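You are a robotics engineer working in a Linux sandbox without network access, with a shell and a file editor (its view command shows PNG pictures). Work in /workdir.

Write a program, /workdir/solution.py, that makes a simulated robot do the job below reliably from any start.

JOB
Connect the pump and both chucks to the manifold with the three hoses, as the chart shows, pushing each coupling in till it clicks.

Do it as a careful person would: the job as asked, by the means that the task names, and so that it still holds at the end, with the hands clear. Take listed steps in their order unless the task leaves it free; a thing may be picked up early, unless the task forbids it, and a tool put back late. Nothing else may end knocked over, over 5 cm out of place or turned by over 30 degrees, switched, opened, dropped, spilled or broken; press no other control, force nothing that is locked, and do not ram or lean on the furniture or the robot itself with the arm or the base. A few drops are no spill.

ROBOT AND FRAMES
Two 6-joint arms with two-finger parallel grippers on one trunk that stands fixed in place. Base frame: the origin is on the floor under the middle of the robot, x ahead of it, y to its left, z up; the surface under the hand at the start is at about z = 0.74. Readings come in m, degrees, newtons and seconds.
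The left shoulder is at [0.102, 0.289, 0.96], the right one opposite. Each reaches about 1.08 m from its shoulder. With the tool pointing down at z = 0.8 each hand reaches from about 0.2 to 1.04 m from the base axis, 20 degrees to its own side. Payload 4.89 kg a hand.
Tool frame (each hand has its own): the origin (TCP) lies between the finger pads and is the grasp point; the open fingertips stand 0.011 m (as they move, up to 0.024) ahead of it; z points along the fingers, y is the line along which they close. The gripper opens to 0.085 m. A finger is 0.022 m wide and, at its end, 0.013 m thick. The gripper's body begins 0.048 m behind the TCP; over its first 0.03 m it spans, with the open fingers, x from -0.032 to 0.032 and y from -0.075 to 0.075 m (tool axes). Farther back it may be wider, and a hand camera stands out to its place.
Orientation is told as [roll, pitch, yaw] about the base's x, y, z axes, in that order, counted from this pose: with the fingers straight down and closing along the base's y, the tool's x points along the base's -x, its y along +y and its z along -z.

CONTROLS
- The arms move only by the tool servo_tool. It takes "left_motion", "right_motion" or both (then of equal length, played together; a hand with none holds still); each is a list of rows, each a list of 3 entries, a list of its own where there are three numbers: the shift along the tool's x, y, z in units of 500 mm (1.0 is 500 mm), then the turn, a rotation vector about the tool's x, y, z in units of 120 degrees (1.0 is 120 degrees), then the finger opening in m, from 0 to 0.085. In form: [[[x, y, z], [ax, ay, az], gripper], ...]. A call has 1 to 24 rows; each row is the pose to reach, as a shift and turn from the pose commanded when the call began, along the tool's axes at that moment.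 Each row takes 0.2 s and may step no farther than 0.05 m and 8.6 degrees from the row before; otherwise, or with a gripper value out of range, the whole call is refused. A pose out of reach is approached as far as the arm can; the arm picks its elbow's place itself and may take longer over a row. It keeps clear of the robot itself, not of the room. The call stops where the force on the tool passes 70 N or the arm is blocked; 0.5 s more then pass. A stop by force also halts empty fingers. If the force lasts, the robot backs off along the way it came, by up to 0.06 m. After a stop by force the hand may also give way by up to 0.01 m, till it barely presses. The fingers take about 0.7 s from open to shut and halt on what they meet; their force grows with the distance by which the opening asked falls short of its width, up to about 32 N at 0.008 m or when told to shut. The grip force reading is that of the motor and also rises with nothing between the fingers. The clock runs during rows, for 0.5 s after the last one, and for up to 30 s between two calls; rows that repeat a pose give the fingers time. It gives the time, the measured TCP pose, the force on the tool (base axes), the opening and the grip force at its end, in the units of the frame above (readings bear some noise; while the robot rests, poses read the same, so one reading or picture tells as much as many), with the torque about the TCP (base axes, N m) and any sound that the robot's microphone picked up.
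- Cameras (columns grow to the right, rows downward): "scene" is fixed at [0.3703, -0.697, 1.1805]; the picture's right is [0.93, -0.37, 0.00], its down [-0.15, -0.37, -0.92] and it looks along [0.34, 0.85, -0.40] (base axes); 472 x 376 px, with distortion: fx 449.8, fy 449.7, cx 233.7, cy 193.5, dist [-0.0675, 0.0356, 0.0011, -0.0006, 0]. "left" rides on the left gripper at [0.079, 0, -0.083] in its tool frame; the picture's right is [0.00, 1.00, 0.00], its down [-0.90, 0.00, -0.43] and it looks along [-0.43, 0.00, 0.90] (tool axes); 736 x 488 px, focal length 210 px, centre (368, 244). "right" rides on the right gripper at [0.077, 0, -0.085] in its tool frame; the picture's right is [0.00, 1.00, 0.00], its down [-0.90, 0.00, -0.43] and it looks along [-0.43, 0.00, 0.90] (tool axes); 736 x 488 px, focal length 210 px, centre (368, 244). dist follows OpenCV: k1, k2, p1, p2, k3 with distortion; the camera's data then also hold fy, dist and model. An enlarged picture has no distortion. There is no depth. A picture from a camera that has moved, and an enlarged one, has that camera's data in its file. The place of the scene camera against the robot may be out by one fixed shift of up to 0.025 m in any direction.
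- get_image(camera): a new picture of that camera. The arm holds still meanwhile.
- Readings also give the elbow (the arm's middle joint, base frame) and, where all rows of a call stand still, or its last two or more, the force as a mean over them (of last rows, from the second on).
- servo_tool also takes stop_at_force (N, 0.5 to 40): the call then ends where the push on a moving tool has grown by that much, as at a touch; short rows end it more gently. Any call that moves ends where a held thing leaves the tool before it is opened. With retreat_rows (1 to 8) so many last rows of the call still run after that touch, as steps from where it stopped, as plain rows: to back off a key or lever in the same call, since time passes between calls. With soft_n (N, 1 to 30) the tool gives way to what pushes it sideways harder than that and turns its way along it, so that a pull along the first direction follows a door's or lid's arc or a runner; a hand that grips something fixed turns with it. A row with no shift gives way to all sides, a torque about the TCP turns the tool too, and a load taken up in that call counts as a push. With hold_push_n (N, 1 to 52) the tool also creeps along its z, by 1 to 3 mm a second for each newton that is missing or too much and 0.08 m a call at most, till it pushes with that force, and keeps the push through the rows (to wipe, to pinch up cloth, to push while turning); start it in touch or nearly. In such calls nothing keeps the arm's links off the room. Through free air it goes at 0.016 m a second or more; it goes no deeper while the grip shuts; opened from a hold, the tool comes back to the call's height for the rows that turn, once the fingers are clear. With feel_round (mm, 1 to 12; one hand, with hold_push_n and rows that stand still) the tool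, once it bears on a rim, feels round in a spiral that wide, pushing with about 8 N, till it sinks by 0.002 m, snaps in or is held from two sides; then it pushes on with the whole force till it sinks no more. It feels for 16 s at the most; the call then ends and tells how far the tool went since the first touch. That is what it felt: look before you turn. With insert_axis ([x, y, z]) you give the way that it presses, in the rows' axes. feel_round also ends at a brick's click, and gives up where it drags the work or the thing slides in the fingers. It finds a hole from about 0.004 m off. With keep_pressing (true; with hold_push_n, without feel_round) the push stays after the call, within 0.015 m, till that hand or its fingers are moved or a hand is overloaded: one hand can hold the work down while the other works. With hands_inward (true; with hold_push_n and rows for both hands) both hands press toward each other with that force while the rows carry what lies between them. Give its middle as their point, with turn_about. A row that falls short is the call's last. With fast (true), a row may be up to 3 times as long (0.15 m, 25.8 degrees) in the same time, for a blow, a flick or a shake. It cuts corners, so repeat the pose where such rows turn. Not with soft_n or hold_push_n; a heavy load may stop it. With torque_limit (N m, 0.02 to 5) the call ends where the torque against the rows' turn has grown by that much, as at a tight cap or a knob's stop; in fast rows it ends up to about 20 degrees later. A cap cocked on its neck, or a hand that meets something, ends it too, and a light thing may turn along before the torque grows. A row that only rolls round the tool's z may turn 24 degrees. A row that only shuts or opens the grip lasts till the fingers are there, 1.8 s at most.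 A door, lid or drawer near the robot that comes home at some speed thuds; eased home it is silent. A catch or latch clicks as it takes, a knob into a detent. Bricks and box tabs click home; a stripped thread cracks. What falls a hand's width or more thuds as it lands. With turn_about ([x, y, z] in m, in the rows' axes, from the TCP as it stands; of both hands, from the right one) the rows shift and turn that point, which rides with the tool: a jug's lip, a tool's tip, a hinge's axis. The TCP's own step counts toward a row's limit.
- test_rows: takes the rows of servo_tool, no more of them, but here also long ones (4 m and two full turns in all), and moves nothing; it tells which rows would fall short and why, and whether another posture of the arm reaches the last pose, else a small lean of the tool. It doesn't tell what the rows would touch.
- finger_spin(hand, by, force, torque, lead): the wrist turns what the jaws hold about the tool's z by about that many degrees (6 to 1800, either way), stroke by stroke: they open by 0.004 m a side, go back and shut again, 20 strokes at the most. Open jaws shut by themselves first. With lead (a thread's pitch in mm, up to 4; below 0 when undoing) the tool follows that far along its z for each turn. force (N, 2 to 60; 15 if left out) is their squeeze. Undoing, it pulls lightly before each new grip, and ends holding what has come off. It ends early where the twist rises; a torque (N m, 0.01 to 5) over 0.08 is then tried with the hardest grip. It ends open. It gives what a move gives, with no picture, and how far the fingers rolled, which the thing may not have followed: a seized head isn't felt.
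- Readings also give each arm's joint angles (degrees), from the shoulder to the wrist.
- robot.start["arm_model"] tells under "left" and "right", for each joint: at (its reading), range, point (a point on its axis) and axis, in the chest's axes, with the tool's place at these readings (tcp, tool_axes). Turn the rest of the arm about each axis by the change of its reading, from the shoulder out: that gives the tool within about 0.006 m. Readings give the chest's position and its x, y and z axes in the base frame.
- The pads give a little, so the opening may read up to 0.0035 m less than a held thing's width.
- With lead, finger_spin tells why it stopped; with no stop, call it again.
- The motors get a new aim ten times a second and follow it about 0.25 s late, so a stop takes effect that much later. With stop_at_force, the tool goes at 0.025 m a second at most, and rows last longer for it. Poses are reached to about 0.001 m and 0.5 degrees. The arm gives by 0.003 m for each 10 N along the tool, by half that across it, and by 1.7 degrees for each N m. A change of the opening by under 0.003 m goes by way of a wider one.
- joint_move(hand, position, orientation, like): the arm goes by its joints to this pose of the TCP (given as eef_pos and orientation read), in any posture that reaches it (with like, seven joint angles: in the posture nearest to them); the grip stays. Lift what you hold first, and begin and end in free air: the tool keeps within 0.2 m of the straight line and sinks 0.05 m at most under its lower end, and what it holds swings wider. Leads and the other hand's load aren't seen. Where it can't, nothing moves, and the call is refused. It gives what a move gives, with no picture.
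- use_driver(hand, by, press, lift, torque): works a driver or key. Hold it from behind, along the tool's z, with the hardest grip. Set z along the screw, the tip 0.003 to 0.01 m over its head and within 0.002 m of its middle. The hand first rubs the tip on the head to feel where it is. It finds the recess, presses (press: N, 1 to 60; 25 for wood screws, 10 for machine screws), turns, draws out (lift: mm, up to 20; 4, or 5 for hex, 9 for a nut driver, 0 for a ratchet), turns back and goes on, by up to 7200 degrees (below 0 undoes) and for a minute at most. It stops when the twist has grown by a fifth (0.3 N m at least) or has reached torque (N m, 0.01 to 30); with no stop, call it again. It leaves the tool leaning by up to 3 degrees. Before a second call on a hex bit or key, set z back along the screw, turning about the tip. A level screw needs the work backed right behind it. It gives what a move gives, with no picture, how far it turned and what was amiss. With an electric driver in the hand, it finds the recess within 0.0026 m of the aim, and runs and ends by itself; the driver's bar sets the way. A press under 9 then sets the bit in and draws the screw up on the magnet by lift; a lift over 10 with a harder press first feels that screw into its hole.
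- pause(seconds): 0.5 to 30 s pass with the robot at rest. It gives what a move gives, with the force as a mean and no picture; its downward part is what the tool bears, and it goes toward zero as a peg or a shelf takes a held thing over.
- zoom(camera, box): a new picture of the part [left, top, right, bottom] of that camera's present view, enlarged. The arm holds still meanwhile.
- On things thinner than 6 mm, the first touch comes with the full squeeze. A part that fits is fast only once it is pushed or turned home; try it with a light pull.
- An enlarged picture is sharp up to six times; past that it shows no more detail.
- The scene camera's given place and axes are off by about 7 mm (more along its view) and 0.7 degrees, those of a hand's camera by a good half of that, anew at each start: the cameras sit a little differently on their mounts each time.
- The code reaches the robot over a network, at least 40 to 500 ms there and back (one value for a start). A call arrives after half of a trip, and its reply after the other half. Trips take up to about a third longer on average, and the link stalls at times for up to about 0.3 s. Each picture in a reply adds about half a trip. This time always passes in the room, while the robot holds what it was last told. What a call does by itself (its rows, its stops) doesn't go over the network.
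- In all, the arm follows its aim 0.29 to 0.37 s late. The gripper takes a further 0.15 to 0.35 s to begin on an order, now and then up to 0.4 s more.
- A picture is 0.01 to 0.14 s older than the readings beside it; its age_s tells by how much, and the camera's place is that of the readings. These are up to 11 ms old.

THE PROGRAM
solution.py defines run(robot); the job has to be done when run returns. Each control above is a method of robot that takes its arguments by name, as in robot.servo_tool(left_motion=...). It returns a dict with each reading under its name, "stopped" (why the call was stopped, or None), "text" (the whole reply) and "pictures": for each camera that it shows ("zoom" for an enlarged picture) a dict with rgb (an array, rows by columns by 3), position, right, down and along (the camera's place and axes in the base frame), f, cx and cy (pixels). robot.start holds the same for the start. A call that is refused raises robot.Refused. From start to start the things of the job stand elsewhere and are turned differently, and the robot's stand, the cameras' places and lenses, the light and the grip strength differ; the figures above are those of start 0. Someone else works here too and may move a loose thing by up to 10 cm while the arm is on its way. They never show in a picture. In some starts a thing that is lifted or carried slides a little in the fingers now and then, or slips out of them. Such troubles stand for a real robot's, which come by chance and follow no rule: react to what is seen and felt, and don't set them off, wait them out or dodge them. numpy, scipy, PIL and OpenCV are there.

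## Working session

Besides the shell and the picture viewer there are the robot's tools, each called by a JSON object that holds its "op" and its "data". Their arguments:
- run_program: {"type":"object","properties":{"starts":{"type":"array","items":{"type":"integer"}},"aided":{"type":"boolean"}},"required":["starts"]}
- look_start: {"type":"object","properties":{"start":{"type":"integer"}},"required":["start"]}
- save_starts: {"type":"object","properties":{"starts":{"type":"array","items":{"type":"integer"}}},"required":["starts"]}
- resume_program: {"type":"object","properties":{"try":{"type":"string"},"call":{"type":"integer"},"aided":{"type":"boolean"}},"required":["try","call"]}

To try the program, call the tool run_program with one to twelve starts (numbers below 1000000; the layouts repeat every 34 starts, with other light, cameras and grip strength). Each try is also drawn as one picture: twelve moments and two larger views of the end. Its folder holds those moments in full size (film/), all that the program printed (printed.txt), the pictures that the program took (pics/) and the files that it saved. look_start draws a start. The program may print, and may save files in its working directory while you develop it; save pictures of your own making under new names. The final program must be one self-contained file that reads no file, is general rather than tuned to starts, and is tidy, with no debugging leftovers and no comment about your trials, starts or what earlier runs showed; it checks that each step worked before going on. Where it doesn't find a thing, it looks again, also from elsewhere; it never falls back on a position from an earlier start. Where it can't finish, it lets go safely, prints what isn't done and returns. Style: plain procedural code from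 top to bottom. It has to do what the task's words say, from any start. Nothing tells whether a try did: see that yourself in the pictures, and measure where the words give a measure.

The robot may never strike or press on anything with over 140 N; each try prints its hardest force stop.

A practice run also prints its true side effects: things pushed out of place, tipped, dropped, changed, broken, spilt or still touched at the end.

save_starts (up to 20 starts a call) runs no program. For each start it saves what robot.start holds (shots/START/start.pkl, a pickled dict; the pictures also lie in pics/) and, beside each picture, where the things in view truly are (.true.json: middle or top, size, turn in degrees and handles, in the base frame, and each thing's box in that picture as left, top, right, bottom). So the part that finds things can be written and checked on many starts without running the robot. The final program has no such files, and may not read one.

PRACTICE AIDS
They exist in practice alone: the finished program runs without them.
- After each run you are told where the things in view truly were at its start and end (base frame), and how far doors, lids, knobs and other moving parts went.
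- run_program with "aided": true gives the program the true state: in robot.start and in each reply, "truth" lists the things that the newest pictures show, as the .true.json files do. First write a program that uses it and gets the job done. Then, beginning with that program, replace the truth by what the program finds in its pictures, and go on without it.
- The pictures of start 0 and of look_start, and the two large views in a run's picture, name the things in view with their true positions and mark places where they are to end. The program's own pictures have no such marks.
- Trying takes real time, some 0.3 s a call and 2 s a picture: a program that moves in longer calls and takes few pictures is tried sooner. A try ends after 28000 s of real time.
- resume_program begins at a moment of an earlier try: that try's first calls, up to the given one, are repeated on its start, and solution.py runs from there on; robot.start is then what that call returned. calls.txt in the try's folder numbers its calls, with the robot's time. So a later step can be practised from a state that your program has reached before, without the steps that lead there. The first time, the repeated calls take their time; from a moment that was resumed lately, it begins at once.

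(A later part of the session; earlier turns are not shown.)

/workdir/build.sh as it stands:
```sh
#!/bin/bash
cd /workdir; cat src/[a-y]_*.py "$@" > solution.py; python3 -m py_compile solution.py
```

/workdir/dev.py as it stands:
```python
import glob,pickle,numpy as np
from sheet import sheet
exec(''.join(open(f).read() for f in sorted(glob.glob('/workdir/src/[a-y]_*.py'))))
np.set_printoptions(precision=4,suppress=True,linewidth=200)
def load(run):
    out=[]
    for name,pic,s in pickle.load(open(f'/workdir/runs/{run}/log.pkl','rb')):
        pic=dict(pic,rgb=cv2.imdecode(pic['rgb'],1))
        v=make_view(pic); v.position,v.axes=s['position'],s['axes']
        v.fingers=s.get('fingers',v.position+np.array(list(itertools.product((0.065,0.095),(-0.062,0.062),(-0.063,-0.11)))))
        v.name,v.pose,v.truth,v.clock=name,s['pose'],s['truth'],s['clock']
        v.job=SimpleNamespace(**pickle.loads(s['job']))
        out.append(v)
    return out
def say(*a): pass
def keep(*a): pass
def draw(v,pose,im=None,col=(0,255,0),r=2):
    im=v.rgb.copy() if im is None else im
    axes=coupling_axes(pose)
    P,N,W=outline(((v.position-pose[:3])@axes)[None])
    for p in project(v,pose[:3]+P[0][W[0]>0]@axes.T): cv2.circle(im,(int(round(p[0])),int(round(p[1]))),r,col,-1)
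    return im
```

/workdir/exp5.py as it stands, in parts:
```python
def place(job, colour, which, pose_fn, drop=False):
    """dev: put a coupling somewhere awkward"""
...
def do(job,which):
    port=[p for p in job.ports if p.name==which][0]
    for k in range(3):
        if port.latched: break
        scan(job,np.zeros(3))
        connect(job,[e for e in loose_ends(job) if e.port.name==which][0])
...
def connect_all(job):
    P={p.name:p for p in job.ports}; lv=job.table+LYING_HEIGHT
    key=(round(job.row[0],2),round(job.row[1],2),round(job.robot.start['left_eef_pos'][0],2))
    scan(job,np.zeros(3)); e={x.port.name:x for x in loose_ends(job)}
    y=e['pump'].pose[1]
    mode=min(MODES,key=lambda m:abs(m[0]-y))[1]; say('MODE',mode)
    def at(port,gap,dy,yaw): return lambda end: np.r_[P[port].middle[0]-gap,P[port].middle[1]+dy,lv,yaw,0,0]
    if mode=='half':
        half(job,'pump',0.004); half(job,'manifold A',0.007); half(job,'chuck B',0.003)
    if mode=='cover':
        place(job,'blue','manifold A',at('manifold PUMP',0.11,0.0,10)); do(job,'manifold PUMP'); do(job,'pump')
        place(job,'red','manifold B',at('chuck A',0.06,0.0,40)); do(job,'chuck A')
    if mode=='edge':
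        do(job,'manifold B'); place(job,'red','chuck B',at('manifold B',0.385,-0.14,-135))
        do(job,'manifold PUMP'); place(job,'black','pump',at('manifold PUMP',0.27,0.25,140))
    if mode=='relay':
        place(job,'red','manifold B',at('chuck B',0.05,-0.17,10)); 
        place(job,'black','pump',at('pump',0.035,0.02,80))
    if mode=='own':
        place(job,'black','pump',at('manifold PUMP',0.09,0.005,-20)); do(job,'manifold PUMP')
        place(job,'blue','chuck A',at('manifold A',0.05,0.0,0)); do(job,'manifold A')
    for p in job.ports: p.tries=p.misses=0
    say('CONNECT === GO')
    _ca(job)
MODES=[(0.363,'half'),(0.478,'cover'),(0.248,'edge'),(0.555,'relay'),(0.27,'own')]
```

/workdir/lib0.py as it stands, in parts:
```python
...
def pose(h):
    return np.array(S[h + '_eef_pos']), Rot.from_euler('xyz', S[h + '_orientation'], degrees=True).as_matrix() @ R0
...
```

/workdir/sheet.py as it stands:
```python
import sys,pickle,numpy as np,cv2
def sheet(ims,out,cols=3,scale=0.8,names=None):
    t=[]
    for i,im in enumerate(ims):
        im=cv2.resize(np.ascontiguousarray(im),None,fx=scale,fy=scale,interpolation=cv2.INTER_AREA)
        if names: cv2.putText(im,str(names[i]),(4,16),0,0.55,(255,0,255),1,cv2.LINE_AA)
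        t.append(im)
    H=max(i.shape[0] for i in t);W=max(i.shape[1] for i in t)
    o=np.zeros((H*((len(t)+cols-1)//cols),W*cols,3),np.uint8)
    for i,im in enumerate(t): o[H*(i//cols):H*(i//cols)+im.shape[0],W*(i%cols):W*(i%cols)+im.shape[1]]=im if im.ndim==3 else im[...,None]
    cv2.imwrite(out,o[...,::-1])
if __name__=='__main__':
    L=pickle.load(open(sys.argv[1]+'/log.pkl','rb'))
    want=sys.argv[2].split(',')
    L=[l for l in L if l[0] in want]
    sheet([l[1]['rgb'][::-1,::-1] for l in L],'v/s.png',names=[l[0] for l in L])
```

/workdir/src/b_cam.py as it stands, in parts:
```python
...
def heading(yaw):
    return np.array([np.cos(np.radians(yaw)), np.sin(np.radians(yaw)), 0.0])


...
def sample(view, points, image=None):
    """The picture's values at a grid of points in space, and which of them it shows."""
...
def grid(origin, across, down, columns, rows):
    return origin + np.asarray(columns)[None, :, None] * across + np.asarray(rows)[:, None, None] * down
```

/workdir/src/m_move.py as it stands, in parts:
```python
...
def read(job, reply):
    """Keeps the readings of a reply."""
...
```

{"op": "run_program", "data": {"starts": [11,12,15,16,34,35,36,37,38,39,40,41], "aided": false}}

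```text
start 11: the program ran to its end; ended at 236 s after 155 calls; force stops 0; side effects: none; picture: runs/014_start11/film.png
truly, at the start (base frame, m): black hose middle [0.571, 0.245, 0.744]; black coupling middle [0.719, 0.286, 0.748], turned -108.0 degrees; black coupling middle [0.665, 0.125, 0.748], turned -108.0 degrees; blue hose middle [0.606, -0.051, 0.744]; blue coupling middle [0.714, 0.057, 0.748], turned -79.0 degrees; blue coupling middle [0.747, -0.109, 0.748], turned -79.0 degrees; red hose middle [0.627, -0.23, 0.744]; red coupling middle [0.771, -0.181, 0.748], turned -105.0 degrees; red coupling middle [0.727, -0.345, 0.748], turned -105.0 degrees
truly, at the end (base frame, m): black hose middle [0.686, 0.207, 0.756]; black coupling middle [0.813, 0.278, 0.772], turned -90.0 degrees; black coupling middle [0.813, 0.133, 0.772], turned -90.0 degrees; blue hose middle [0.689, -0.016, 0.755]; blue coupling middle [0.813, 0.078, 0.772], turned -90.0 degrees; blue coupling middle [0.813, -0.112, 0.772], turned -90.0 degrees; red hose middle [0.7, -0.116, 0.759]; red coupling middle [0.813, 0.023, 0.772], turned -90.0 degrees; red coupling middle [0.813, -0.257, 0.772], turned -90.0 degrees
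All three hoses are connected.

start 12: the program ran to its end; ended at 238 s after 147 calls; force stops 0; side effects: none; picture: runs/014_start12/film.png
truly, at the start (base frame, m): black hose middle [0.617, 0.153, 0.744]; black coupling middle [0.692, 0.286, 0.748], turned -63.0 degrees; black coupling middle [0.768, 0.134, 0.748], turned -63.0 degrees; blue hose middle [0.624, -0.168, 0.744]; blue coupling middle [0.696, -0.034, 0.748], turned -62.0 degrees; blue coupling middle [0.775, -0.184, 0.748], turned -62.0 degrees; red hose middle [0.662, -0.436, 0.744]; red coupling middle [0.758, -0.316, 0.748], turned -72.0 degrees; red coupling middle [0.809, -0.479, 0.748], turned -72.0 degrees
truly, at the end (base frame, m): black hose middle [0.686, 0.136, 0.756]; black coupling middle [0.813, 0.208, 0.772], turned -90.0 degrees; black coupling middle [0.813, 0.063, 0.772], turned -90.0 degrees; blue hose middle [0.689, -0.087, 0.755]; blue coupling middle [0.813, 0.008, 0.772], turned -90.0 degrees; blue coupling middle [0.813, -0.182, 0.772], turned -90.0 degrees; red hose middle [0.7, -0.187, 0.76]; red coupling middle [0.813, -0.048, 0.772], turned -89.0 degrees; red coupling middle [0.813, -0.327, 0.772], turned -90.0 degrees
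All three hoses are connected.

start 15: the program ran to its end; ended at 250 s after 156 calls; force stops 0; side effects: none; picture: runs/014_start15/film.png
truly, at the start (base frame, m): black hose middle [0.586, 0.389, 0.744]; black coupling middle [0.728, 0.443, 0.748], turned -103.0 degrees; black coupling middle [0.69, 0.277, 0.748], turned -103.0 degrees; blue hose middle [0.593, 0.017, 0.744]; blue coupling middle [0.687, 0.137, 0.748], turned -72.0 degrees; blue coupling middle [0.74, -0.025, 0.748], turned -72.0 degrees; red hose middle [0.558, -0.226, 0.744]; red coupling middle [0.675, -0.128, 0.748], turned -84.0 degrees; red coupling middle [0.693, -0.297, 0.748], turned -84.0 degrees
truly, at the end (base frame, m): black hose middle [0.686, 0.275, 0.756]; black coupling middle [0.813, 0.349, 0.772], turned -90.0 degrees; black coupling middle [0.813, 0.204, 0.772], turned -90.0 degrees; blue hose middle [0.689, 0.055, 0.755]; blue coupling middle [0.813, 0.149, 0.772], turned -90.0 degrees; blue coupling middle [0.813, -0.041, 0.772], turned -90.0 degrees; red hose middle [0.7, -0.046, 0.759]; red coupling middle [0.812, 0.094, 0.771], turned -89.0 degrees; red coupling middle [0.813, -0.186, 0.772], turned -90.0 degrees
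All three hoses are connected.

start 16: the program ran to its end; ended at 259 s after 152 calls; force stops 0; side effects: none; picture: runs/014_start16/film.png
truly, at the start (base frame, m): black hose middle [0.64, 0.292, 0.744]; black coupling middle [0.732, 0.414, 0.748], turned -71.0 degrees; black coupling middle [0.788, 0.253, 0.748], turned -71.0 degrees; blue hose middle [0.6, 0.102, 0.744]; blue coupling middle [0.747, 0.142, 0.748], turned -109.0 degrees; blue coupling middle [0.693, -0.019, 0.748], turned -109.0 degrees; red hose middle [0.624, -0.307, 0.744]; red coupling middle [0.719, -0.188, 0.748], turned -72.0 degrees; red coupling middle [0.771, -0.35, 0.748], turned -72.0 degrees
truly, at the end (base frame, m): black hose middle [0.721, 0.24, 0.755]; black coupling middle [0.848, 0.314, 0.772], turned -90.0 degrees; black coupling middle [0.848, 0.169, 0.772], turned -90.0 degrees; blue hose middle [0.724, 0.019, 0.755]; blue coupling middle [0.848, 0.114, 0.772], turned -90.0 degrees; blue coupling middle [0.848, -0.076, 0.772], turned -90.0 degrees; red hose middle [0.736, -0.081, 0.76]; red coupling middle [0.848, 0.059, 0.772], turned -89.0 degrees; red coupling middle [0.848, -0.221, 0.772], turned -90.0 degrees
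All three hoses are connected.

start 34: the program ran to its end; ended at 266 s after 181 calls; force stops 0; side effects: none; picture: runs/014_start34/film.png
truly, at the start (base frame, m): black hose middle [0.668, 0.409, 0.744]; black coupling middle [0.803, 0.481, 0.748], turned -96.0 degrees; black coupling middle [0.786, 0.312, 0.748], turned -96.0 degrees; blue hose middle [0.574, 0.173, 0.744]; blue coupling middle [0.725, 0.196, 0.748], turned -115.0 degrees; blue coupling middle [0.652, 0.042, 0.748], turned -115.0 degrees; red hose middle [0.544, -0.21, 0.744]; red coupling middle [0.615, -0.075, 0.748], turned -62.0 degrees; red coupling middle [0.696, -0.225, 0.748], turned -62.0 degrees
truly, at the end (base frame, m): black hose middle [0.686, 0.276, 0.756]; black coupling middle [0.813, 0.349, 0.772], turned -90.0 degrees; black coupling middle [0.813, 0.204, 0.772], turned -90.0 degrees; blue hose middle [0.689, 0.055, 0.755]; blue coupling middle [0.813, 0.149, 0.772], turned -90.0 degrees; blue coupling middle [0.813, -0.041, 0.772], turned -90.0 degrees; red hose middle [0.7, -0.046, 0.76]; red coupling middle [0.813, 0.094, 0.772], turned -89.0 degrees; red coupling middle [0.813, -0.186, 0.772], turned -90.0 degrees
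All three hoses are connected.

start 35: the program ran to its end; ended at 279 s after 145 calls; force stops 0; side effects: none; picture: runs/014_start35/film.png
truly, at the start (base frame, m): black hose middle [0.581, 0.23, 0.744]; black coupling middle [0.652, 0.364, 0.748], turned -63.0 degrees; black coupling middle [0.734, 0.215, 0.748], turned -61.0 degrees; blue hose middle [0.565, 0.083, 0.746]; blue coupling middle [0.697, 0.162, 0.749], turned -92.0 degrees; blue coupling middle [0.686, -0.01, 0.748], turned -94.0 degrees; red hose middle [0.616, -0.183, 0.744]; red coupling middle [0.768, -0.169, 0.748], turned -119.0 degrees; red coupling middle [0.687, -0.318, 0.748], turned -119.0 degrees
truly, at the end (base frame, m): black hose middle [0.686, 0.277, 0.756]; black coupling middle [0.813, 0.349, 0.772], turned -90.0 degrees; black coupling middle [0.813, 0.204, 0.772], turned -90.0 degrees; blue hose middle [0.688, 0.055, 0.754]; blue coupling middle [0.812, 0.149, 0.771], turned -90.0 degrees; blue coupling middle [0.813, -0.041, 0.772], turned -90.0 degrees; red hose middle [0.7, -0.046, 0.759]; red coupling middle [0.813, 0.094, 0.772], turned -90.0 degrees; red coupling middle [0.813, -0.186, 0.772], turned -90.0 degrees
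All three hoses are connected.

start 36: the program ran to its end; ended at 267 s after 148 calls; force stops 0; side effects: none; picture: runs/014_start36/film.png
truly, at the start (base frame, m): black hose middle [0.632, 0.339, 0.744]; black coupling middle [0.763, 0.417, 0.748], turned -93.0 degrees; black coupling middle [0.754, 0.248, 0.748], turned -93.0 degrees; blue hose middle [0.651, -0.053, 0.744]; blue coupling middle [0.723, 0.082, 0.748], turned -62.0 degrees; blue coupling middle [0.803, -0.068, 0.748], turned -62.0 degrees; red hose middle [0.573, -0.236, 0.744]; red coupling middle [0.693, -0.143, 0.748], turned -86.0 degrees; red coupling middle [0.705, -0.313, 0.748], turned -86.0 degrees
truly, at the end (base frame, m): black hose middle [0.721, 0.24, 0.755]; black coupling middle [0.848, 0.314, 0.771], turned -90.0 degrees; black coupling middle [0.848, 0.169, 0.772], turned -90.0 degrees; blue hose middle [0.724, 0.019, 0.755]; blue coupling middle [0.848, 0.114, 0.772], turned -90.0 degrees; blue coupling middle [0.848, -0.076, 0.772], turned -90.0 degrees; red hose middle [0.736, -0.081, 0.759]; red coupling middle [0.848, 0.059, 0.772], turned -90.0 degrees; red coupling middle [0.848, -0.221, 0.772], turned -90.0 degrees
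All three hoses are connected.

start 37: the program ran to its end; ended at 271 s after 155 calls; force stops 0; side effects: none; picture: runs/014_start37/film.png
truly, at the start (base frame, m): black hose middle [0.696, 0.451, 0.744]; black coupling middle [0.847, 0.471, 0.748], turned -117.0 degrees; black coupling middle [0.771, 0.318, 0.748], turned -116.0 degrees; blue hose middle [0.603, 0.278, 0.744]; blue coupling middle [0.756, 0.272, 0.748], turned -126.0 degrees; blue coupling middle [0.655, 0.135, 0.748], turned -126.0 degrees; red hose middle [0.61, -0.038, 0.744]; red coupling middle [0.757, 0.004, 0.748], turned -108.0 degrees; red coupling middle [0.705, -0.157, 0.748], turned -108.0 degrees
truly, at the end (base frame, m): black hose middle [0.686, 0.275, 0.756]; black coupling middle [0.813, 0.349, 0.772], turned -90.0 degrees; black coupling middle [0.813, 0.204, 0.772], turned -90.0 degrees; blue hose middle [0.688, 0.053, 0.755]; blue coupling middle [0.813, 0.149, 0.772], turned -90.0 degrees; blue coupling middle [0.813, -0.041, 0.772], turned -90.0 degrees; red hose middle [0.701, -0.046, 0.755]; red coupling middle [0.813, 0.094, 0.772], turned -90.0 degrees; red coupling middle [0.813, -0.186, 0.772], turned -90.0 degrees
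All three hoses are connected.

start 38: the program ran to its end; ended at 266 s after 153 calls; force stops 0; side effects: none; picture: runs/014_start38/film.png
truly, at the start (base frame, m): black hose middle [0.713, 0.359, 0.744]; black coupling middle [0.84, 0.445, 0.748], turned -90.0 degrees; black coupling middle [0.84, 0.275, 0.748], turned -90.0 degrees; blue hose middle [0.646, 0.059, 0.744]; blue coupling middle [0.736, 0.182, 0.748], turned -70.0 degrees; blue coupling middle [0.795, 0.022, 0.748], turned -70.0 degrees; red hose middle [0.607, -0.112, 0.744]; red coupling middle [0.753, -0.068, 0.748], turned -107.0 degrees; red coupling middle [0.703, -0.231, 0.748], turned -107.0 degrees
truly, at the end (base frame, m): black hose middle [0.756, 0.275, 0.756]; black coupling middle [0.883, 0.349, 0.772], turned -90.0 degrees; black coupling middle [0.883, 0.204, 0.772], turned -90.0 degrees; blue hose middle [0.759, 0.055, 0.755]; blue coupling middle [0.883, 0.149, 0.772], turned -90.0 degrees; blue coupling middle [0.883, -0.041, 0.772], turned -90.0 degrees; red hose middle [0.771, -0.046, 0.76]; red coupling middle [0.883, 0.094, 0.772], turned -89.0 degrees; red coupling middle [0.883, -0.186, 0.772], turned -91.0 degrees
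All three hoses are connected.

start 39: the program ran to its end; ended at 243 s after 149 calls; force stops 0; side effects: none; picture: runs/014_start39/film.png
truly, at the start (base frame, m): black hose middle [0.597, 0.247, 0.744]; black coupling middle [0.698, 0.362, 0.748], turned -75.0 degrees; black coupling middle [0.742, 0.198, 0.748], turned -75.0 degrees; blue hose middle [0.654, 0.078, 0.744]; blue coupling middle [0.786, 0.154, 0.748], turned -94.0 degrees; blue coupling middle [0.775, -0.016, 0.748], turned -94.0 degrees; red hose middle [0.666, -0.22, 0.744]; red coupling middle [0.799, -0.145, 0.748], turned -94.0 degrees; red coupling middle [0.785, -0.314, 0.748], turned -94.0 degrees
truly, at the end (base frame, m): black hose middle [0.721, 0.242, 0.756]; black coupling middle [0.848, 0.314, 0.772], turned -90.0 degrees; black coupling middle [0.848, 0.169, 0.772], turned -90.0 degrees; blue hose middle [0.724, 0.019, 0.755]; blue coupling middle [0.848, 0.114, 0.772], turned -90.0 degrees; blue coupling middle [0.848, -0.076, 0.772], turned -90.0 degrees; red hose middle [0.736, -0.081, 0.759]; red coupling middle [0.848, 0.059, 0.772], turned -90.0 degrees; red coupling middle [0.848, -0.221, 0.772], turned -90.0 degrees
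All three hoses are connected.

start 40: the program ran to its end; ended at 303 s after 183 calls; force stops 0; side effects: none; picture: runs/014_start40/film.png
truly, at the start (base frame, m): black hose middle [0.652, 0.508, 0.744]; black coupling middle [0.798, 0.554, 0.748], turned -106.0 degrees; black coupling middle [0.749, 0.391, 0.748], turned -106.0 degrees; blue hose middle [0.633, 0.178, 0.744]; blue coupling middle [0.753, 0.272, 0.748], turned -86.0 degrees; blue coupling middle [0.766, 0.102, 0.748], turned -86.0 degrees; red hose middle [0.727, -0.18, 0.744]; red coupling middle [0.798, -0.045, 0.748], turned -62.0 degrees; red coupling middle [0.879, -0.195, 0.748], turned -61.0 degrees
truly, at the end (base frame, m): black hose middle [0.721, 0.382, 0.756]; black coupling middle [0.848, 0.455, 0.772], turned -90.0 degrees; black coupling middle [0.848, 0.31, 0.772], turned -90.0 degrees; blue hose middle [0.724, 0.161, 0.755]; blue coupling middle [0.848, 0.255, 0.772], turned -90.0 degrees; blue coupling middle [0.848, 0.065, 0.772], turned -90.0 degrees; red hose middle [0.736, 0.06, 0.76]; red coupling middle [0.848, 0.2, 0.772], turned -89.0 degrees; red coupling middle [0.848, -0.08, 0.772], turned -90.0 degrees
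All three hoses are connected.

start 41: the program ran to its end; ended at 273 s after 161 calls; force stops 0; side effects: none; picture: runs/014_start41/film.png
truly, at the start (base frame, m): black hose middle [0.708, 0.38, 0.744]; black coupling middle [0.826, 0.477, 0.748], turned -84.0 degrees; black coupling middle [0.842, 0.307, 0.748], turned -84.0 degrees; blue hose middle [0.694, 0.074, 0.744]; blue coupling middle [0.813, 0.169, 0.748], turned -85.0 degrees; blue coupling middle [0.827, 0.0, 0.748], turned -85.0 degrees; red hose middle [0.618, -0.113, 0.744]; red coupling middle [0.77, -0.129, 0.748], turned -130.0 degrees; red coupling middle [0.661, -0.259, 0.748], turned -130.0 degrees
truly, at the end (base frame, m): black hose middle [0.756, 0.275, 0.754]; black coupling middle [0.883, 0.349, 0.772], turned -90.0 degrees; black coupling middle [0.883, 0.204, 0.771], turned -90.0 degrees; blue hose middle [0.759, 0.055, 0.755]; blue coupling middle [0.883, 0.149, 0.772], turned -90.0 degrees; blue coupling middle [0.883, -0.041, 0.772], turned -90.0 degrees; red hose middle [0.771, -0.046, 0.759]; red coupling middle [0.883, 0.094, 0.772], turned -90.0 degrees; red coupling middle [0.883, -0.186, 0.772], turned -90.0 degrees
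All three hoses are connected.
```

```bash
cd /workdir && cat > odd2.py <<'E'
import sys,glob,re
for d in sorted(glob.glob(f'runs/{sys.argv[1]}_*'),key=lambda d:int(d.split('start')[1])):
    try: T=open(d+'/out.txt').read().split('\n')
    except FileNotFoundError: continue
    blocks=[[]]
    for l in T:
        if l.startswith('CONNECT'): blocks.append([])
        blocks[-1].append(l)
    print('==',d,len(blocks)-1,'goes', sum(l.startswith('ports') for l in T),'surveys',T[-2])
    for b in blocks:
        keys=[l.split()[0] for l in b if l.strip() and l.split()[0] not in ('seen','order','plug','ports','END')]
        if keys not in ([],['CONNECT','hover','down','closed','carried','held','push','pull','seat'],['CONNECT','hover','down','closed','carried','held','push','pull','pull','seat']) or any('push' in l and 'snap' not in l for l in b):
            head=re.sub(r' +',' ',b[0]); m=re.search(r't=[\d.]+',head)
            extra=[re.search(r'\{.*\}',l).group(0) for l in b if l.startswith('  hover') and '{}' not in l]
            extra+=[l.split(')')[-1][:30] if 'STOP' in l else l.split()[-1] for l in b if '!!' in l]
            extra+=['push'+l.split()[1]+('snap' if 'snap' in l else '') for l in b if l.startswith(('  push','  feel'))]
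            print('  ',head.split('[')[0][8:],m and m.group(0),' '.join(keys[1:]),extra)
E
python3 odd2.py 014
```

```text
== runs/014_start11 6 goes 1 surveys END t=236.4 call=155
== runs/014_start12 6 goes 1 surveys END t=237.9 call=147
== runs/014_start15 6 goes 1 surveys END t=250.2 call=156
== runs/014_start16 6 goes 1 surveys END t=258.4 call=152
== runs/014_start34 7 goes 1 surveys END t=265.7 call=181
   pump left  t=144.2 hover down closed !!STOP carried [': the held thing left the tool']
== runs/014_start35 6 goes 1 surveys END t=279.0 call=145
== runs/014_start36 6 goes 1 surveys END t=266.5 call=148
== runs/014_start37 7 goes 1 surveys END t=271.4 call=155
   pump left  t=213.8 DRAW down hose []
== runs/014_start38 6 goes 1 surveys END t=266.1 call=153
== runs/014_start39 6 goes 1 surveys END t=243.1 call=149
== runs/014_start40 7 goes 1 surveys END t=302.5 call=183
   manifold A left  t=45.0 hover DRAW down hose ["{'black': 0.6}"]
== runs/014_start41 6 goes 1 surveys END t=272.4 call=161
```

View /workdir/runs/014_start40/film.png

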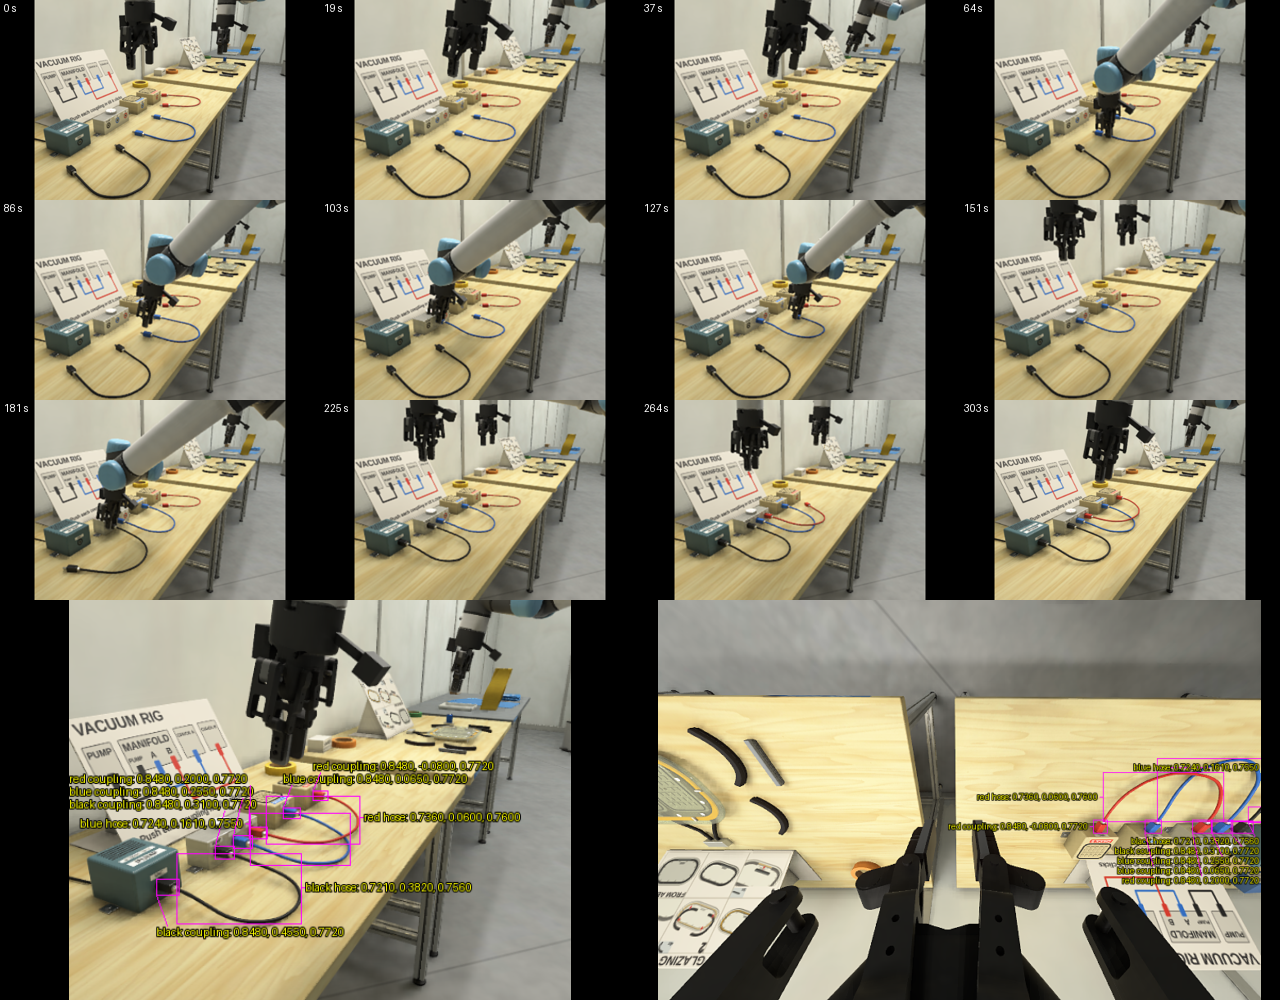

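```bash
cd /workdir && python3 - <<'E'
s=open('exp5.py').read()
s=s.replace("""    for p in job.ports: p.tries=p.misses=0""","""    if mode=='short':
        global spare_reach
        real=spare_reach
        spare_reach=lambda arm,pose: min(real(arm,pose),0.045+arm.side*pose[1])
    if mode=='cover2':
        place(job,'red','manifold B',at('manifold A',0.075,0.0,-10)); do(job,'manifold A'); do(job,'chuck A')
        place(job,'black','manifold PUMP',at('pump',0.085,0.0,20)); 
        P['pump'].tries=0
    if mode=='cover3':
        place(job,'blue','chuck A',at('manifold B',0.19,-0.11,-40)); do(job,'manifold B'); do(job,'chuck B')
    for p in job.ports: p.tries=p.misses=0""")
s=s.replace("(0.27,'own')]","(0.27,'own'),(0.438,'short'),(0.408,'cover2'),(0.309,'cover3')]")
open('exp6.py','w').write(s)
E
for r in 014_start15 014_start16 010_start19 010_start5 010_start7 009_start14 010_start6 010_start9; do echo $r $(grep -m1 'seen black' runs/$r/out.txt | cut -c1-100); done; ./build.sh devrun.py exp6.py
```

```text
014_start15 seen black [(([ 0.683, 0.279, -13.663]), 1.04), (([ 0.722, 0.447, -10.81 ]), 0.87)]
014_start16 seen black [(([ 0.781, 0.252, 17.6 ]), 0.94), (([ 0.725, 0.414, 22.024]), 0.91), (([ 0.781, 0.
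010_start19 seen black [(([ 0.687, 0.308, 27.003]), 1.11), (([ 0.765, 0.157, 27.207]), 0.87), (([ 0.639,
010_start5 seen black [(([ 0.692, 0.362, 16.086]), 1.01), (([ 0.735, 0.196, 15.355]), 0.98), (([ 0.736, 0.
010_start7 seen black [(([0.837, 0.308, 6.042]), 0.92), (([ 0.819, 0.479, 10.09 ]), 0.83)]
009_start14 seen black [(([ 0.67 , 0.248, 22.909]), 1.05), (([ 0.729, 0.088, 19.957]), 0.86), (([ 0.73 , 0.
010_start6 seen black [(([ 0.743, 0.393, -14.488]), 0.85), (([0.791, 0.557, 0.608]), 0.44)]
010_start9 seen black [(([ 0.704, 0.133, -37.16 ]), 0.99), (([ 0.807, 0.27 , -38.827]), 0.91), (([ 0.7
```

```bash
cd /workdir && sed -i "s/(0.438,'short'),(0.408,'cover2')/(0.447,'short'),(0.414,'cover2')/" exp6.py && ./build.sh devrun.py exp6.py && tail -1 exp6.py
```

```text
MODES=[(0.363,'half'),(0.478,'cover'),(0.248,'edge'),(0.555,'relay'),(0.27,'own'),(0.447,'short'),(0.414,'cover2'),(0.309,'cover3')]
```

{"op": "run_program", "data": {"starts": [7,9,14,15,16,19], "aided": true}}

```text
start 7: the program ran to its end; ended at 320 s after 213 calls; force stops 0; side effects: none; picture: runs/015_start7/film.png
truly, at the start (base frame, m): black hose middle [0.708, 0.38, 0.744]; black coupling middle [0.826, 0.477, 0.748], turned -84.0 degrees; black coupling middle [0.842, 0.307, 0.748], turned -84.0 degrees; blue hose middle [0.694, 0.074, 0.744]; blue coupling middle [0.813, 0.169, 0.748], turned -85.0 degrees; blue coupling middle [0.827, 0.0, 0.748], turned -85.0 degrees; red hose middle [0.618, -0.113, 0.744]; red coupling middle [0.77, -0.129, 0.748], turned -130.0 degrees; red coupling middle [0.661, -0.259, 0.748], turned -130.0 degrees
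truly, at the end (base frame, m): black hose middle [0.767, 0.242, 0.762]; black coupling middle [0.883, 0.349, 0.772], turned -90.0 degrees; black coupling middle [0.883, 0.204, 0.772], turned -89.0 degrees; blue hose middle [0.761, 0.062, 0.755]; blue coupling middle [0.883, 0.149, 0.772], turned -90.0 degrees; blue coupling middle [0.883, -0.041, 0.772], turned -90.0 degrees; red hose middle [0.771, -0.045, 0.759]; red coupling middle [0.883, 0.094, 0.772], turned -90.0 degrees; red coupling middle [0.883, -0.186, 0.772], turned -90.0 degrees
All three hoses are connected.

start 9: the program ran to its end; ended at 318 s after 201 calls; force stops 0; side effects: none; picture: runs/015_start9/film.png
truly, at the start (base frame, m): black hose middle [0.658, 0.274, 0.745]; black coupling middle [0.81, 0.265, 0.748], turned -127.0 degrees; black coupling middle [0.707, 0.129, 0.749], turned -128.0 degrees; blue hose middle [0.652, 0.102, 0.744]; blue coupling middle [0.804, 0.116, 0.748], turned -118.0 degrees; blue coupling middle [0.724, -0.033, 0.748], turned -118.0 degrees; red hose middle [0.721, -0.35, 0.744]; red coupling middle [0.785, -0.211, 0.748], turned -59.0 degrees; red coupling middle [0.874, -0.356, 0.748], turned -59.0 degrees
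truly, at the end (base frame, m): black hose middle [0.761, 0.181, 0.76]; black coupling middle [0.883, 0.278, 0.772], turned -90.0 degrees; black coupling middle [0.883, 0.133, 0.772], turned -89.0 degrees; blue hose middle [0.765, 0.007, 0.756]; blue coupling middle [0.883, 0.078, 0.772], turned -90.0 degrees; blue coupling middle [0.883, -0.112, 0.772], turned -90.0 degrees; red hose middle [0.771, -0.116, 0.758]; red coupling middle [0.883, 0.023, 0.772], turned -90.0 degrees; red coupling middle [0.883, -0.257, 0.772], turned -90.0 degrees
All three hoses are connected.

start 14: the program ran to its end; ended at 584 s after 343 calls; force stops 0; side effects: none; picture: runs/015_start14/film.png
truly, at the start (base frame, m): black hose middle [0.587, 0.125, 0.744]; black coupling middle [0.676, 0.249, 0.748], turned -70.0 degrees; black coupling middle [0.736, 0.089, 0.748], turned -70.0 degrees; blue hose middle [0.597, -0.141, 0.744]; blue coupling middle [0.665, -0.028, 0.748], turned -56.0 degrees; blue coupling middle [0.76, -0.169, 0.748], turned -56.0 degrees; red hose middle [0.516, -0.257, 0.742]; red coupling middle [0.667, -0.243, 0.748], turned -119.0 degrees; red coupling middle [0.586, -0.392, 0.748], turned -118.0 degrees
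truly, at the end (base frame, m): black hose middle [0.686, 0.132, 0.756]; black coupling middle [0.813, 0.207, 0.772], turned -89.0 degrees; black coupling middle [0.812, 0.062, 0.772], turned -89.0 degrees; blue hose middle [0.694, -0.063, 0.754]; blue coupling middle [0.813, 0.008, 0.772], turned -90.0 degrees; blue coupling middle [0.813, -0.182, 0.772], turned -90.0 degrees; red hose middle [0.7, -0.181, 0.758]; red coupling middle [0.812, -0.048, 0.772], turned -89.0 degrees; red coupling middle [0.81, -0.327, 0.772], turned -91.0 degrees
All three hoses are connected.

start 15: the program ran to its end; ended at 278 s after 176 calls; force stops 0; side effects: none; picture: runs/015_start15/film.png
truly, at the start (base frame, m): black hose middle [0.586, 0.389, 0.744]; black coupling middle [0.728, 0.443, 0.748], turned -103.0 degrees; black coupling middle [0.69, 0.277, 0.748], turned -103.0 degrees; blue hose middle [0.593, 0.017, 0.744]; blue coupling middle [0.687, 0.137, 0.748], turned -72.0 degrees; blue coupling middle [0.74, -0.025, 0.748], turned -72.0 degrees; red hose middle [0.558, -0.226, 0.744]; red coupling middle [0.675, -0.128, 0.748], turned -84.0 degrees; red coupling middle [0.693, -0.297, 0.748], turned -84.0 degrees
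truly, at the end (base frame, m): black hose middle [0.686, 0.275, 0.755]; black coupling middle [0.812, 0.349, 0.771], turned -90.0 degrees; black coupling middle [0.813, 0.204, 0.772], turned -90.0 degrees; blue hose middle [0.688, 0.055, 0.755]; blue coupling middle [0.812, 0.149, 0.772], turned -90.0 degrees; blue coupling middle [0.813, -0.041, 0.772], turned -90.0 degrees; red hose middle [0.7, -0.046, 0.76]; red coupling middle [0.813, 0.094, 0.772], turned -90.0 degrees; red coupling middle [0.813, -0.186, 0.772], turned -90.0 degrees
All three hoses are connected.

start 16: the program ran to its end; ended at 342 s after 201 calls; force stops 0; side effects: none; picture: runs/015_start16/film.png
truly, at the start (base frame, m): black hose middle [0.64, 0.292, 0.744]; black coupling middle [0.732, 0.414, 0.748], turned -71.0 degrees; black coupling middle [0.788, 0.253, 0.748], turned -71.0 degrees; blue hose middle [0.6, 0.102, 0.744]; blue coupling middle [0.747, 0.142, 0.748], turned -109.0 degrees; blue coupling middle [0.693, -0.019, 0.748], turned -109.0 degrees; red hose middle [0.624, -0.307, 0.744]; red coupling middle [0.719, -0.188, 0.748], turned -72.0 degrees; red coupling middle [0.771, -0.35, 0.748], turned -72.0 degrees
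truly, at the end (base frame, m): black hose middle [0.721, 0.24, 0.756]; black coupling middle [0.848, 0.314, 0.772], turned -90.0 degrees; black coupling middle [0.848, 0.169, 0.772], turned -90.0 degrees; blue hose middle [0.724, 0.018, 0.755]; blue coupling middle [0.848, 0.114, 0.772], turned -90.0 degrees; blue coupling middle [0.848, -0.076, 0.772], turned -90.0 degrees; red hose middle [0.736, -0.082, 0.76]; red coupling middle [0.848, 0.059, 0.772], turned -90.0 degrees; red coupling middle [0.848, -0.221, 0.772], turned -90.0 degrees
All three hoses are connected.

start 19: the program ran to its end; ended at 302 s after 184 calls; force stops 0; side effects: none; picture: runs/015_start19/film.png
truly, at the start (base frame, m): black hose middle [0.611, 0.198, 0.744]; black coupling middle [0.693, 0.311, 0.748], turned -63.0 degrees; black coupling middle [0.771, 0.159, 0.748], turned -63.0 degrees; blue hose middle [0.566, 0.046, 0.744]; blue coupling middle [0.697, 0.124, 0.748], turned -93.0 degrees; blue coupling middle [0.688, -0.046, 0.748], turned -93.0 degrees; red hose middle [0.546, -0.239, 0.744]; red coupling middle [0.682, -0.17, 0.748], turned -97.0 degrees; red coupling middle [0.662, -0.339, 0.748], turned -97.0 degrees
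truly, at the end (base frame, m): black hose middle [0.688, 0.229, 0.756]; black coupling middle [0.813, 0.278, 0.772], turned -90.0 degrees; black coupling middle [0.813, 0.133, 0.772], turned -90.0 degrees; blue hose middle [0.688, -0.016, 0.756]; blue coupling middle [0.812, 0.078, 0.772], turned -90.0 degrees; blue coupling middle [0.813, -0.112, 0.772], turned -90.0 degrees; red hose middle [0.7, -0.117, 0.759]; red coupling middle [0.812, 0.023, 0.772], turned -89.0 degrees; red coupling middle [0.812, -0.256, 0.772], turned -92.0 degrees
All three hoses are connected.
```

```bash
cd /workdir && python3 odd2.py 015 | cut -c1-220; awk '/=== GO/{f=1} f' runs/015_start14/out.txt | grep -A14 'CONNECT chuck B' | grep -v '^  seen\|^  order' | sed 's/  */ /g' | cut -c1-170 | tail -32; cat seat.py
```

```text
== runs/015_start7 8 goes 1 surveys END t=320.1 call=213
    None hover down closed PLACE carried []
   pump left  t=102.7 hover down closed carried held push pull seat hover down closed PLACE carried !!STOP !!HEARD [': the held thing left the tool', 'thud', 'push-0.0011snap']
   === GO None  []
   manifold A left  t=257.0 hover DRAW down hose ["{'black': 1.0}"]
== runs/015_start9 8 goes 1 surveys END t=318.2 call=201
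    None hover down closed PLACE carried []
   manifold PUMP left  t=68.3 hover down closed carried held push pull seat hover down closed PLACE carried ['push-0.0003snap']
   manifold A left  t=128.5 hover DRAW down hose ["{'black': 1.0}"]
   === GO None  []
== runs/015_start14 16 goes 1 surveys END t=583.7 call=343
    None  []
   manifold B right  t=45.9 hover down closed carried held push pull seat hover down closed PLACE carried ['push0.0005snap']
   manifold PUMP left  t=107.8 hover down closed carried held push pull seat hover down closed PLACE carried ['push-0.0003snap']
   === GO None !!HEARD ['thud']
   manifold A left  t=231.8 hover DRAW down hose ["{'black': 0.8}"]
   manifold A left  t=258.7 hover down closed carried held push pull seat DRAW down hose !!STOP !!HEARD [': the held thing left the tool', 'pop', 'push-0.0008snap']
   chuck B right  t=318.7 DRAW down hose []
   chuck B right  t=340.2 hover DRAW down hose ["{'black': 1.0}"]
   chuck B right  t=370.4 DRAW down hose []
   chuck B right  t=392.8 hover hover DRAW down hose ["{'black': 1.0, 'blue': 1.0}", "{'black': 0.8, 'blue': 1.0}"]
   manifold B right  t=472.2 hover DRAW down hose ["{'black': 1.0}"]
   manifold B right  t=497.6 hover DRAW down hose ["{'black': 1.0}"]
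   manifold B right  t=526.4 DRAW down hose []
== runs/015_start15 8 goes 1 surveys END t=277.8 call=176
    None  []
   === GO None  []
   manifold B right  t=183.7 hover down closed carried LAY carried []
== runs/015_start16 8 goes 1 surveys END t=341.5 call=201
    None hover down closed PLACE carried []
   manifold A left  t=75.4 hover DRAW down hose ["{'red': 0.7}"]
   chuck A right  t=137.9 hover down closed carried held push pull seat hover down closed PLACE carried ['push-0.0005snap']
   === GO None  []
== runs/015_start19 8 goes 1 surveys END t=302.0 call=184
    None hover down closed PLACE carried []
   === GO None  []
   chuck A right  t=243.5 hover DRAW down hose ["{'red': 1.0}"]
 down 0.0005 [ 0.3 -0.4 -0.2]
 hose 0.0049
CONNECT chuck B right [ 0.6478 0.1027 0.7484 -83.7553 0. 0. ] True t=340.2 call=207
 hover [ 0.6479 0.1022 -84.0066] 0.92 [ 0.0001 -0.0005 -0.2513] {'black': 1.0} TRUE[ 0.4 0.3 0.9 0. -3. 0. ]
DRAW red left [ 0.6479 0.1022 0.7484 -84.0066 0. 0. ] 12 [ 0.6537 0.2421 0.7439 -117.174 0. 0. ] to [ 0.6719 0.1262 0.7484 -84.0066 0. 0. ] 39.006554846976414 t=347.8 cal
 down -0.0000 [-0.9 0. -0.4]
 hose 0.0052
CONNECT chuck B right [ 0.6239 0.1405 0.7484 -91.9177 0. 0. ] True t=370.4 call=223
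DRAW red left [ 0.6239 0.1405 0.7484 -91.9177 0. 0. ] 6 [ 0.6292 0.2233 0.7439 -97.18 0. 0. ] to [ 0.5939 0.1555 0.7484 -91.9177 0. 0. ] 46.91767388800376 t=370.4 call=22
 down -0.0004 [-0.6 0.9 0.1]
 hose 0.0051
CONNECT chuck B right [ 0.6866 0.0582 0.7484 -73.4532 0. 0. ] True t=392.8 call=234
 hover [ 0.6864 0.0445 -75.2546] 0.66 [-0.0002 -0.0137 -1.8014] {'black': 1.0, 'blue': 1.0} TRUE[-0.1 6.7 8.3 0.3 2. 0. ]
 hover [ 0.6864 0.0449 -75.659 ] 0.67 [-0. 0.0004 -0.4044] {'black': 0.8, 'blue': 1.0} TRUE[-0.1 6.4 8.3 0.7 2. 0. ]
DRAW red left [ 0.6864 0.0449 0.7484 -75.659 0. 0. ] 4 [ 0.676 0.1058 0.7439 -85.0294 0. 0. ] to [ 0.6924 0.1229 0.7484 -75.659 0. 0. ] 30.658991430997105 t=401.5 call=24
 down -0.0000 [-0.6 -0.1 -0.2]
 hose 0.0049
CONNECT chuck B right [ 0.5218 0.1111 0.7484 -75.146 0. 0. ] True t=424.5 call=252
 hover [ 0.5219 0.1107 -73.4109] 0.91 [ 0. -0.0005 1.7351] {} TRUE[ 0.2 -0.4 -0.4 0.4 0. 0. ]
 down 0.0004 [ 0.1 -0.4 0.4]
 closed 0.017 [-0.05 0.01 -0.05]
 carried 0.017 [ 0.2 -0.6 0.3] None None
 held [(([0.0002, 0.0001, 0.5691]), 0.82), (([ 0.0016, -0.0011, 1.522 ]), 0.82)] tip 0.0004 TRUE[ 0.4 -0.5 0.8 0.2 -0.2 0. ]
 push -0.0005 [-0.5 0.2 -1. ] True snap 0.0167
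 pull 0.0005 [ 6.26 -1.96 -2.37]
 seat -0.0000 [-0.9 0. 0.1] True None
 plug pump True 0.39 0.83 [ 0.0033 0.0006 0.0001 -0.3237 -0.0607 0. ]
 plug manifold PUMP True 0.58 0.96 [0.0014 0.0003 0.0004 1.3399 8.9631 0. ]
 plug manifold A True 0.49 0.96 [0.0009 0. 0. 0.865 4.4884 0. ]
 plug manifold B True 0.13 0.00 [ 0.0025 -0.0009 -0.0002 -0.8025 0.5892 0. ]
 plug manifold B True 0.33 0.00 [ 0.0026 -0.0003 0.0001 0.581 0.1157 0. ]
 plug chuck A True 0.68 0.97 [ 0.0013 -0.0004 0.0006 -1.3661 12.4958 0. ]
from dev import *
import sys
for run in sys.argv[1:]:
    L=[v for v in load(run) if v.name=='scan'][::2]; job=L[-1].job
    print(run,end=' ')
    for p in job.ports:
        g=[]
        for v in L:
            for t in v.truth:
                if t['name']==p.colour+' coupling' and abs(t['centre'][1]-p.middle[1])<0.005 and t['centre'][2]>0.765: g.append('%.0f'%(1000*(p.middle[0]-0.0085-t['centre'][0])))
        print(p.name[-4:],''.join(g),end=' | ')
    print()
```

```bash
cd /workdir && python3 seat.py 015_start14; awk '/=== GO/{f=1} f' runs/015_start14/out.txt | grep 'DRAW' | sed 's/  */ /g; s/0\. 0\. \]/]/g' | cut -c1-190; python3 - <<'E'
from dev import *
L=load('015_start14')
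S=[v for v in L if v.name=='scan']
ims=[];names=[]
for l,r in zip(S[::2],S[1::2]):
    if l.clock<190: continue
    job=l.job
    pts=grid(np.array([0.95,0.5,job.table+0.004]),-heading(90),-heading(0),np.arange(0,1.0,0.0025),np.arange(0,0.6,0.0025))
    a,b=sample(l,pts)[0],sample(r,pts)[0]
    m=pts[...,1]>(l.position[1]+r.position[1])/2
    ims.append(np.where(m[...,None],a,b).astype(np.uint8)); names.append(str(l.clock))
sheet(ims,'v/s.png',cols=3,scale=1.0,names=names)
E
```

```text
015_start14 pump -0-0-0-0-0-0-0-0-0-0-0-0-0-0-0-0-0 | PUMP -0-0-0-0-0-0-0-0-0-0-0-0-0-0-0-0111 | ld A -0-0-0-0-0-0-0-0-0-0-0-0-0-0 | ld B -0-0-0-0-0-0-0-0-0-01 | ck A -1-1-1-1-1-1-1-1-1-1-1-1-1-1-1-1 | ck B -1-11222 | 
DRAW blue right [ 0.6666 0.0354 0.7484 46.8139 ] 2 [ 0.6354 0.0042 0.7439 38.3191 ] to [ 0.6546 0.0054 0.7484 46.8139 ] -1.8138888542001297 t=238.2 call=144
DRAW red left [ 0.3675 -0.1014 0.7439 -165.1677 ] 3 [ 0.5444 -0.0549 0.7439 -168.2401 ] to [ 0.5715 -0.1044 0.7484 -165.1677 ] 70.0 t=296.1 call=184
DRAW red left [ 0.63 0.1231 0.7484 -130.8046 ] 2 [ 0.658 0.1569 0.7439 -128.5032 ] to [ 0.672 0.1201 0.7484 -130.8046 ] 70.0 t=318.7 call=195
DRAW red left [ 0.6479 0.1022 0.7484 -84.0066 ] 12 [ 0.6537 0.2421 0.7439 -117.174 ] to [ 0.6719 0.1262 0.7484 -84.0066 ] 39.006554846976414 t=347.8 call=211
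DRAW red left [ 0.6239 0.1405 0.7484 -91.9177 ] 6 [ 0.6292 0.2233 0.7439 -97.18 ] to [ 0.5939 0.1555 0.7484 -91.9177 ] 46.91767388800376 t=370.4 call=223
DRAW red left [ 0.6864 0.0449 0.7484 -75.659 ] 4 [ 0.676 0.1058 0.7439 -85.0294 ] to [ 0.6924 0.1229 0.7484 -75.659 ] 30.658991430997105 t=401.5 call=240
DRAW red right [ 0.6695 0.0588 0.7484 85.6724 ] 5 [ 0.6626 -0.0152 0.7439 81.5863 ] to [ 0.6845 0.0918 0.7484 85.6724 ] -40.672438191631386 t=479.6 call=284
DRAW red right [ 0.6686 0.0582 0.7484 76.1366 ] 17 [ 0.6431 -0.1321 0.7439 96.6193 ] to [ 0.6836 -0.0258 0.7484 76.1366 ] -31.136630945951637 t=504.8 call=299
DRAW red right [ 0.7269 -0.113 0.7484 14.913 ] 6 [ 0.6467 -0.1305 0.7439 18.3641 ] to [ 0.7039 -0.1058 0.7484 14.913 ] 0.0 t=526.4 call=311
```

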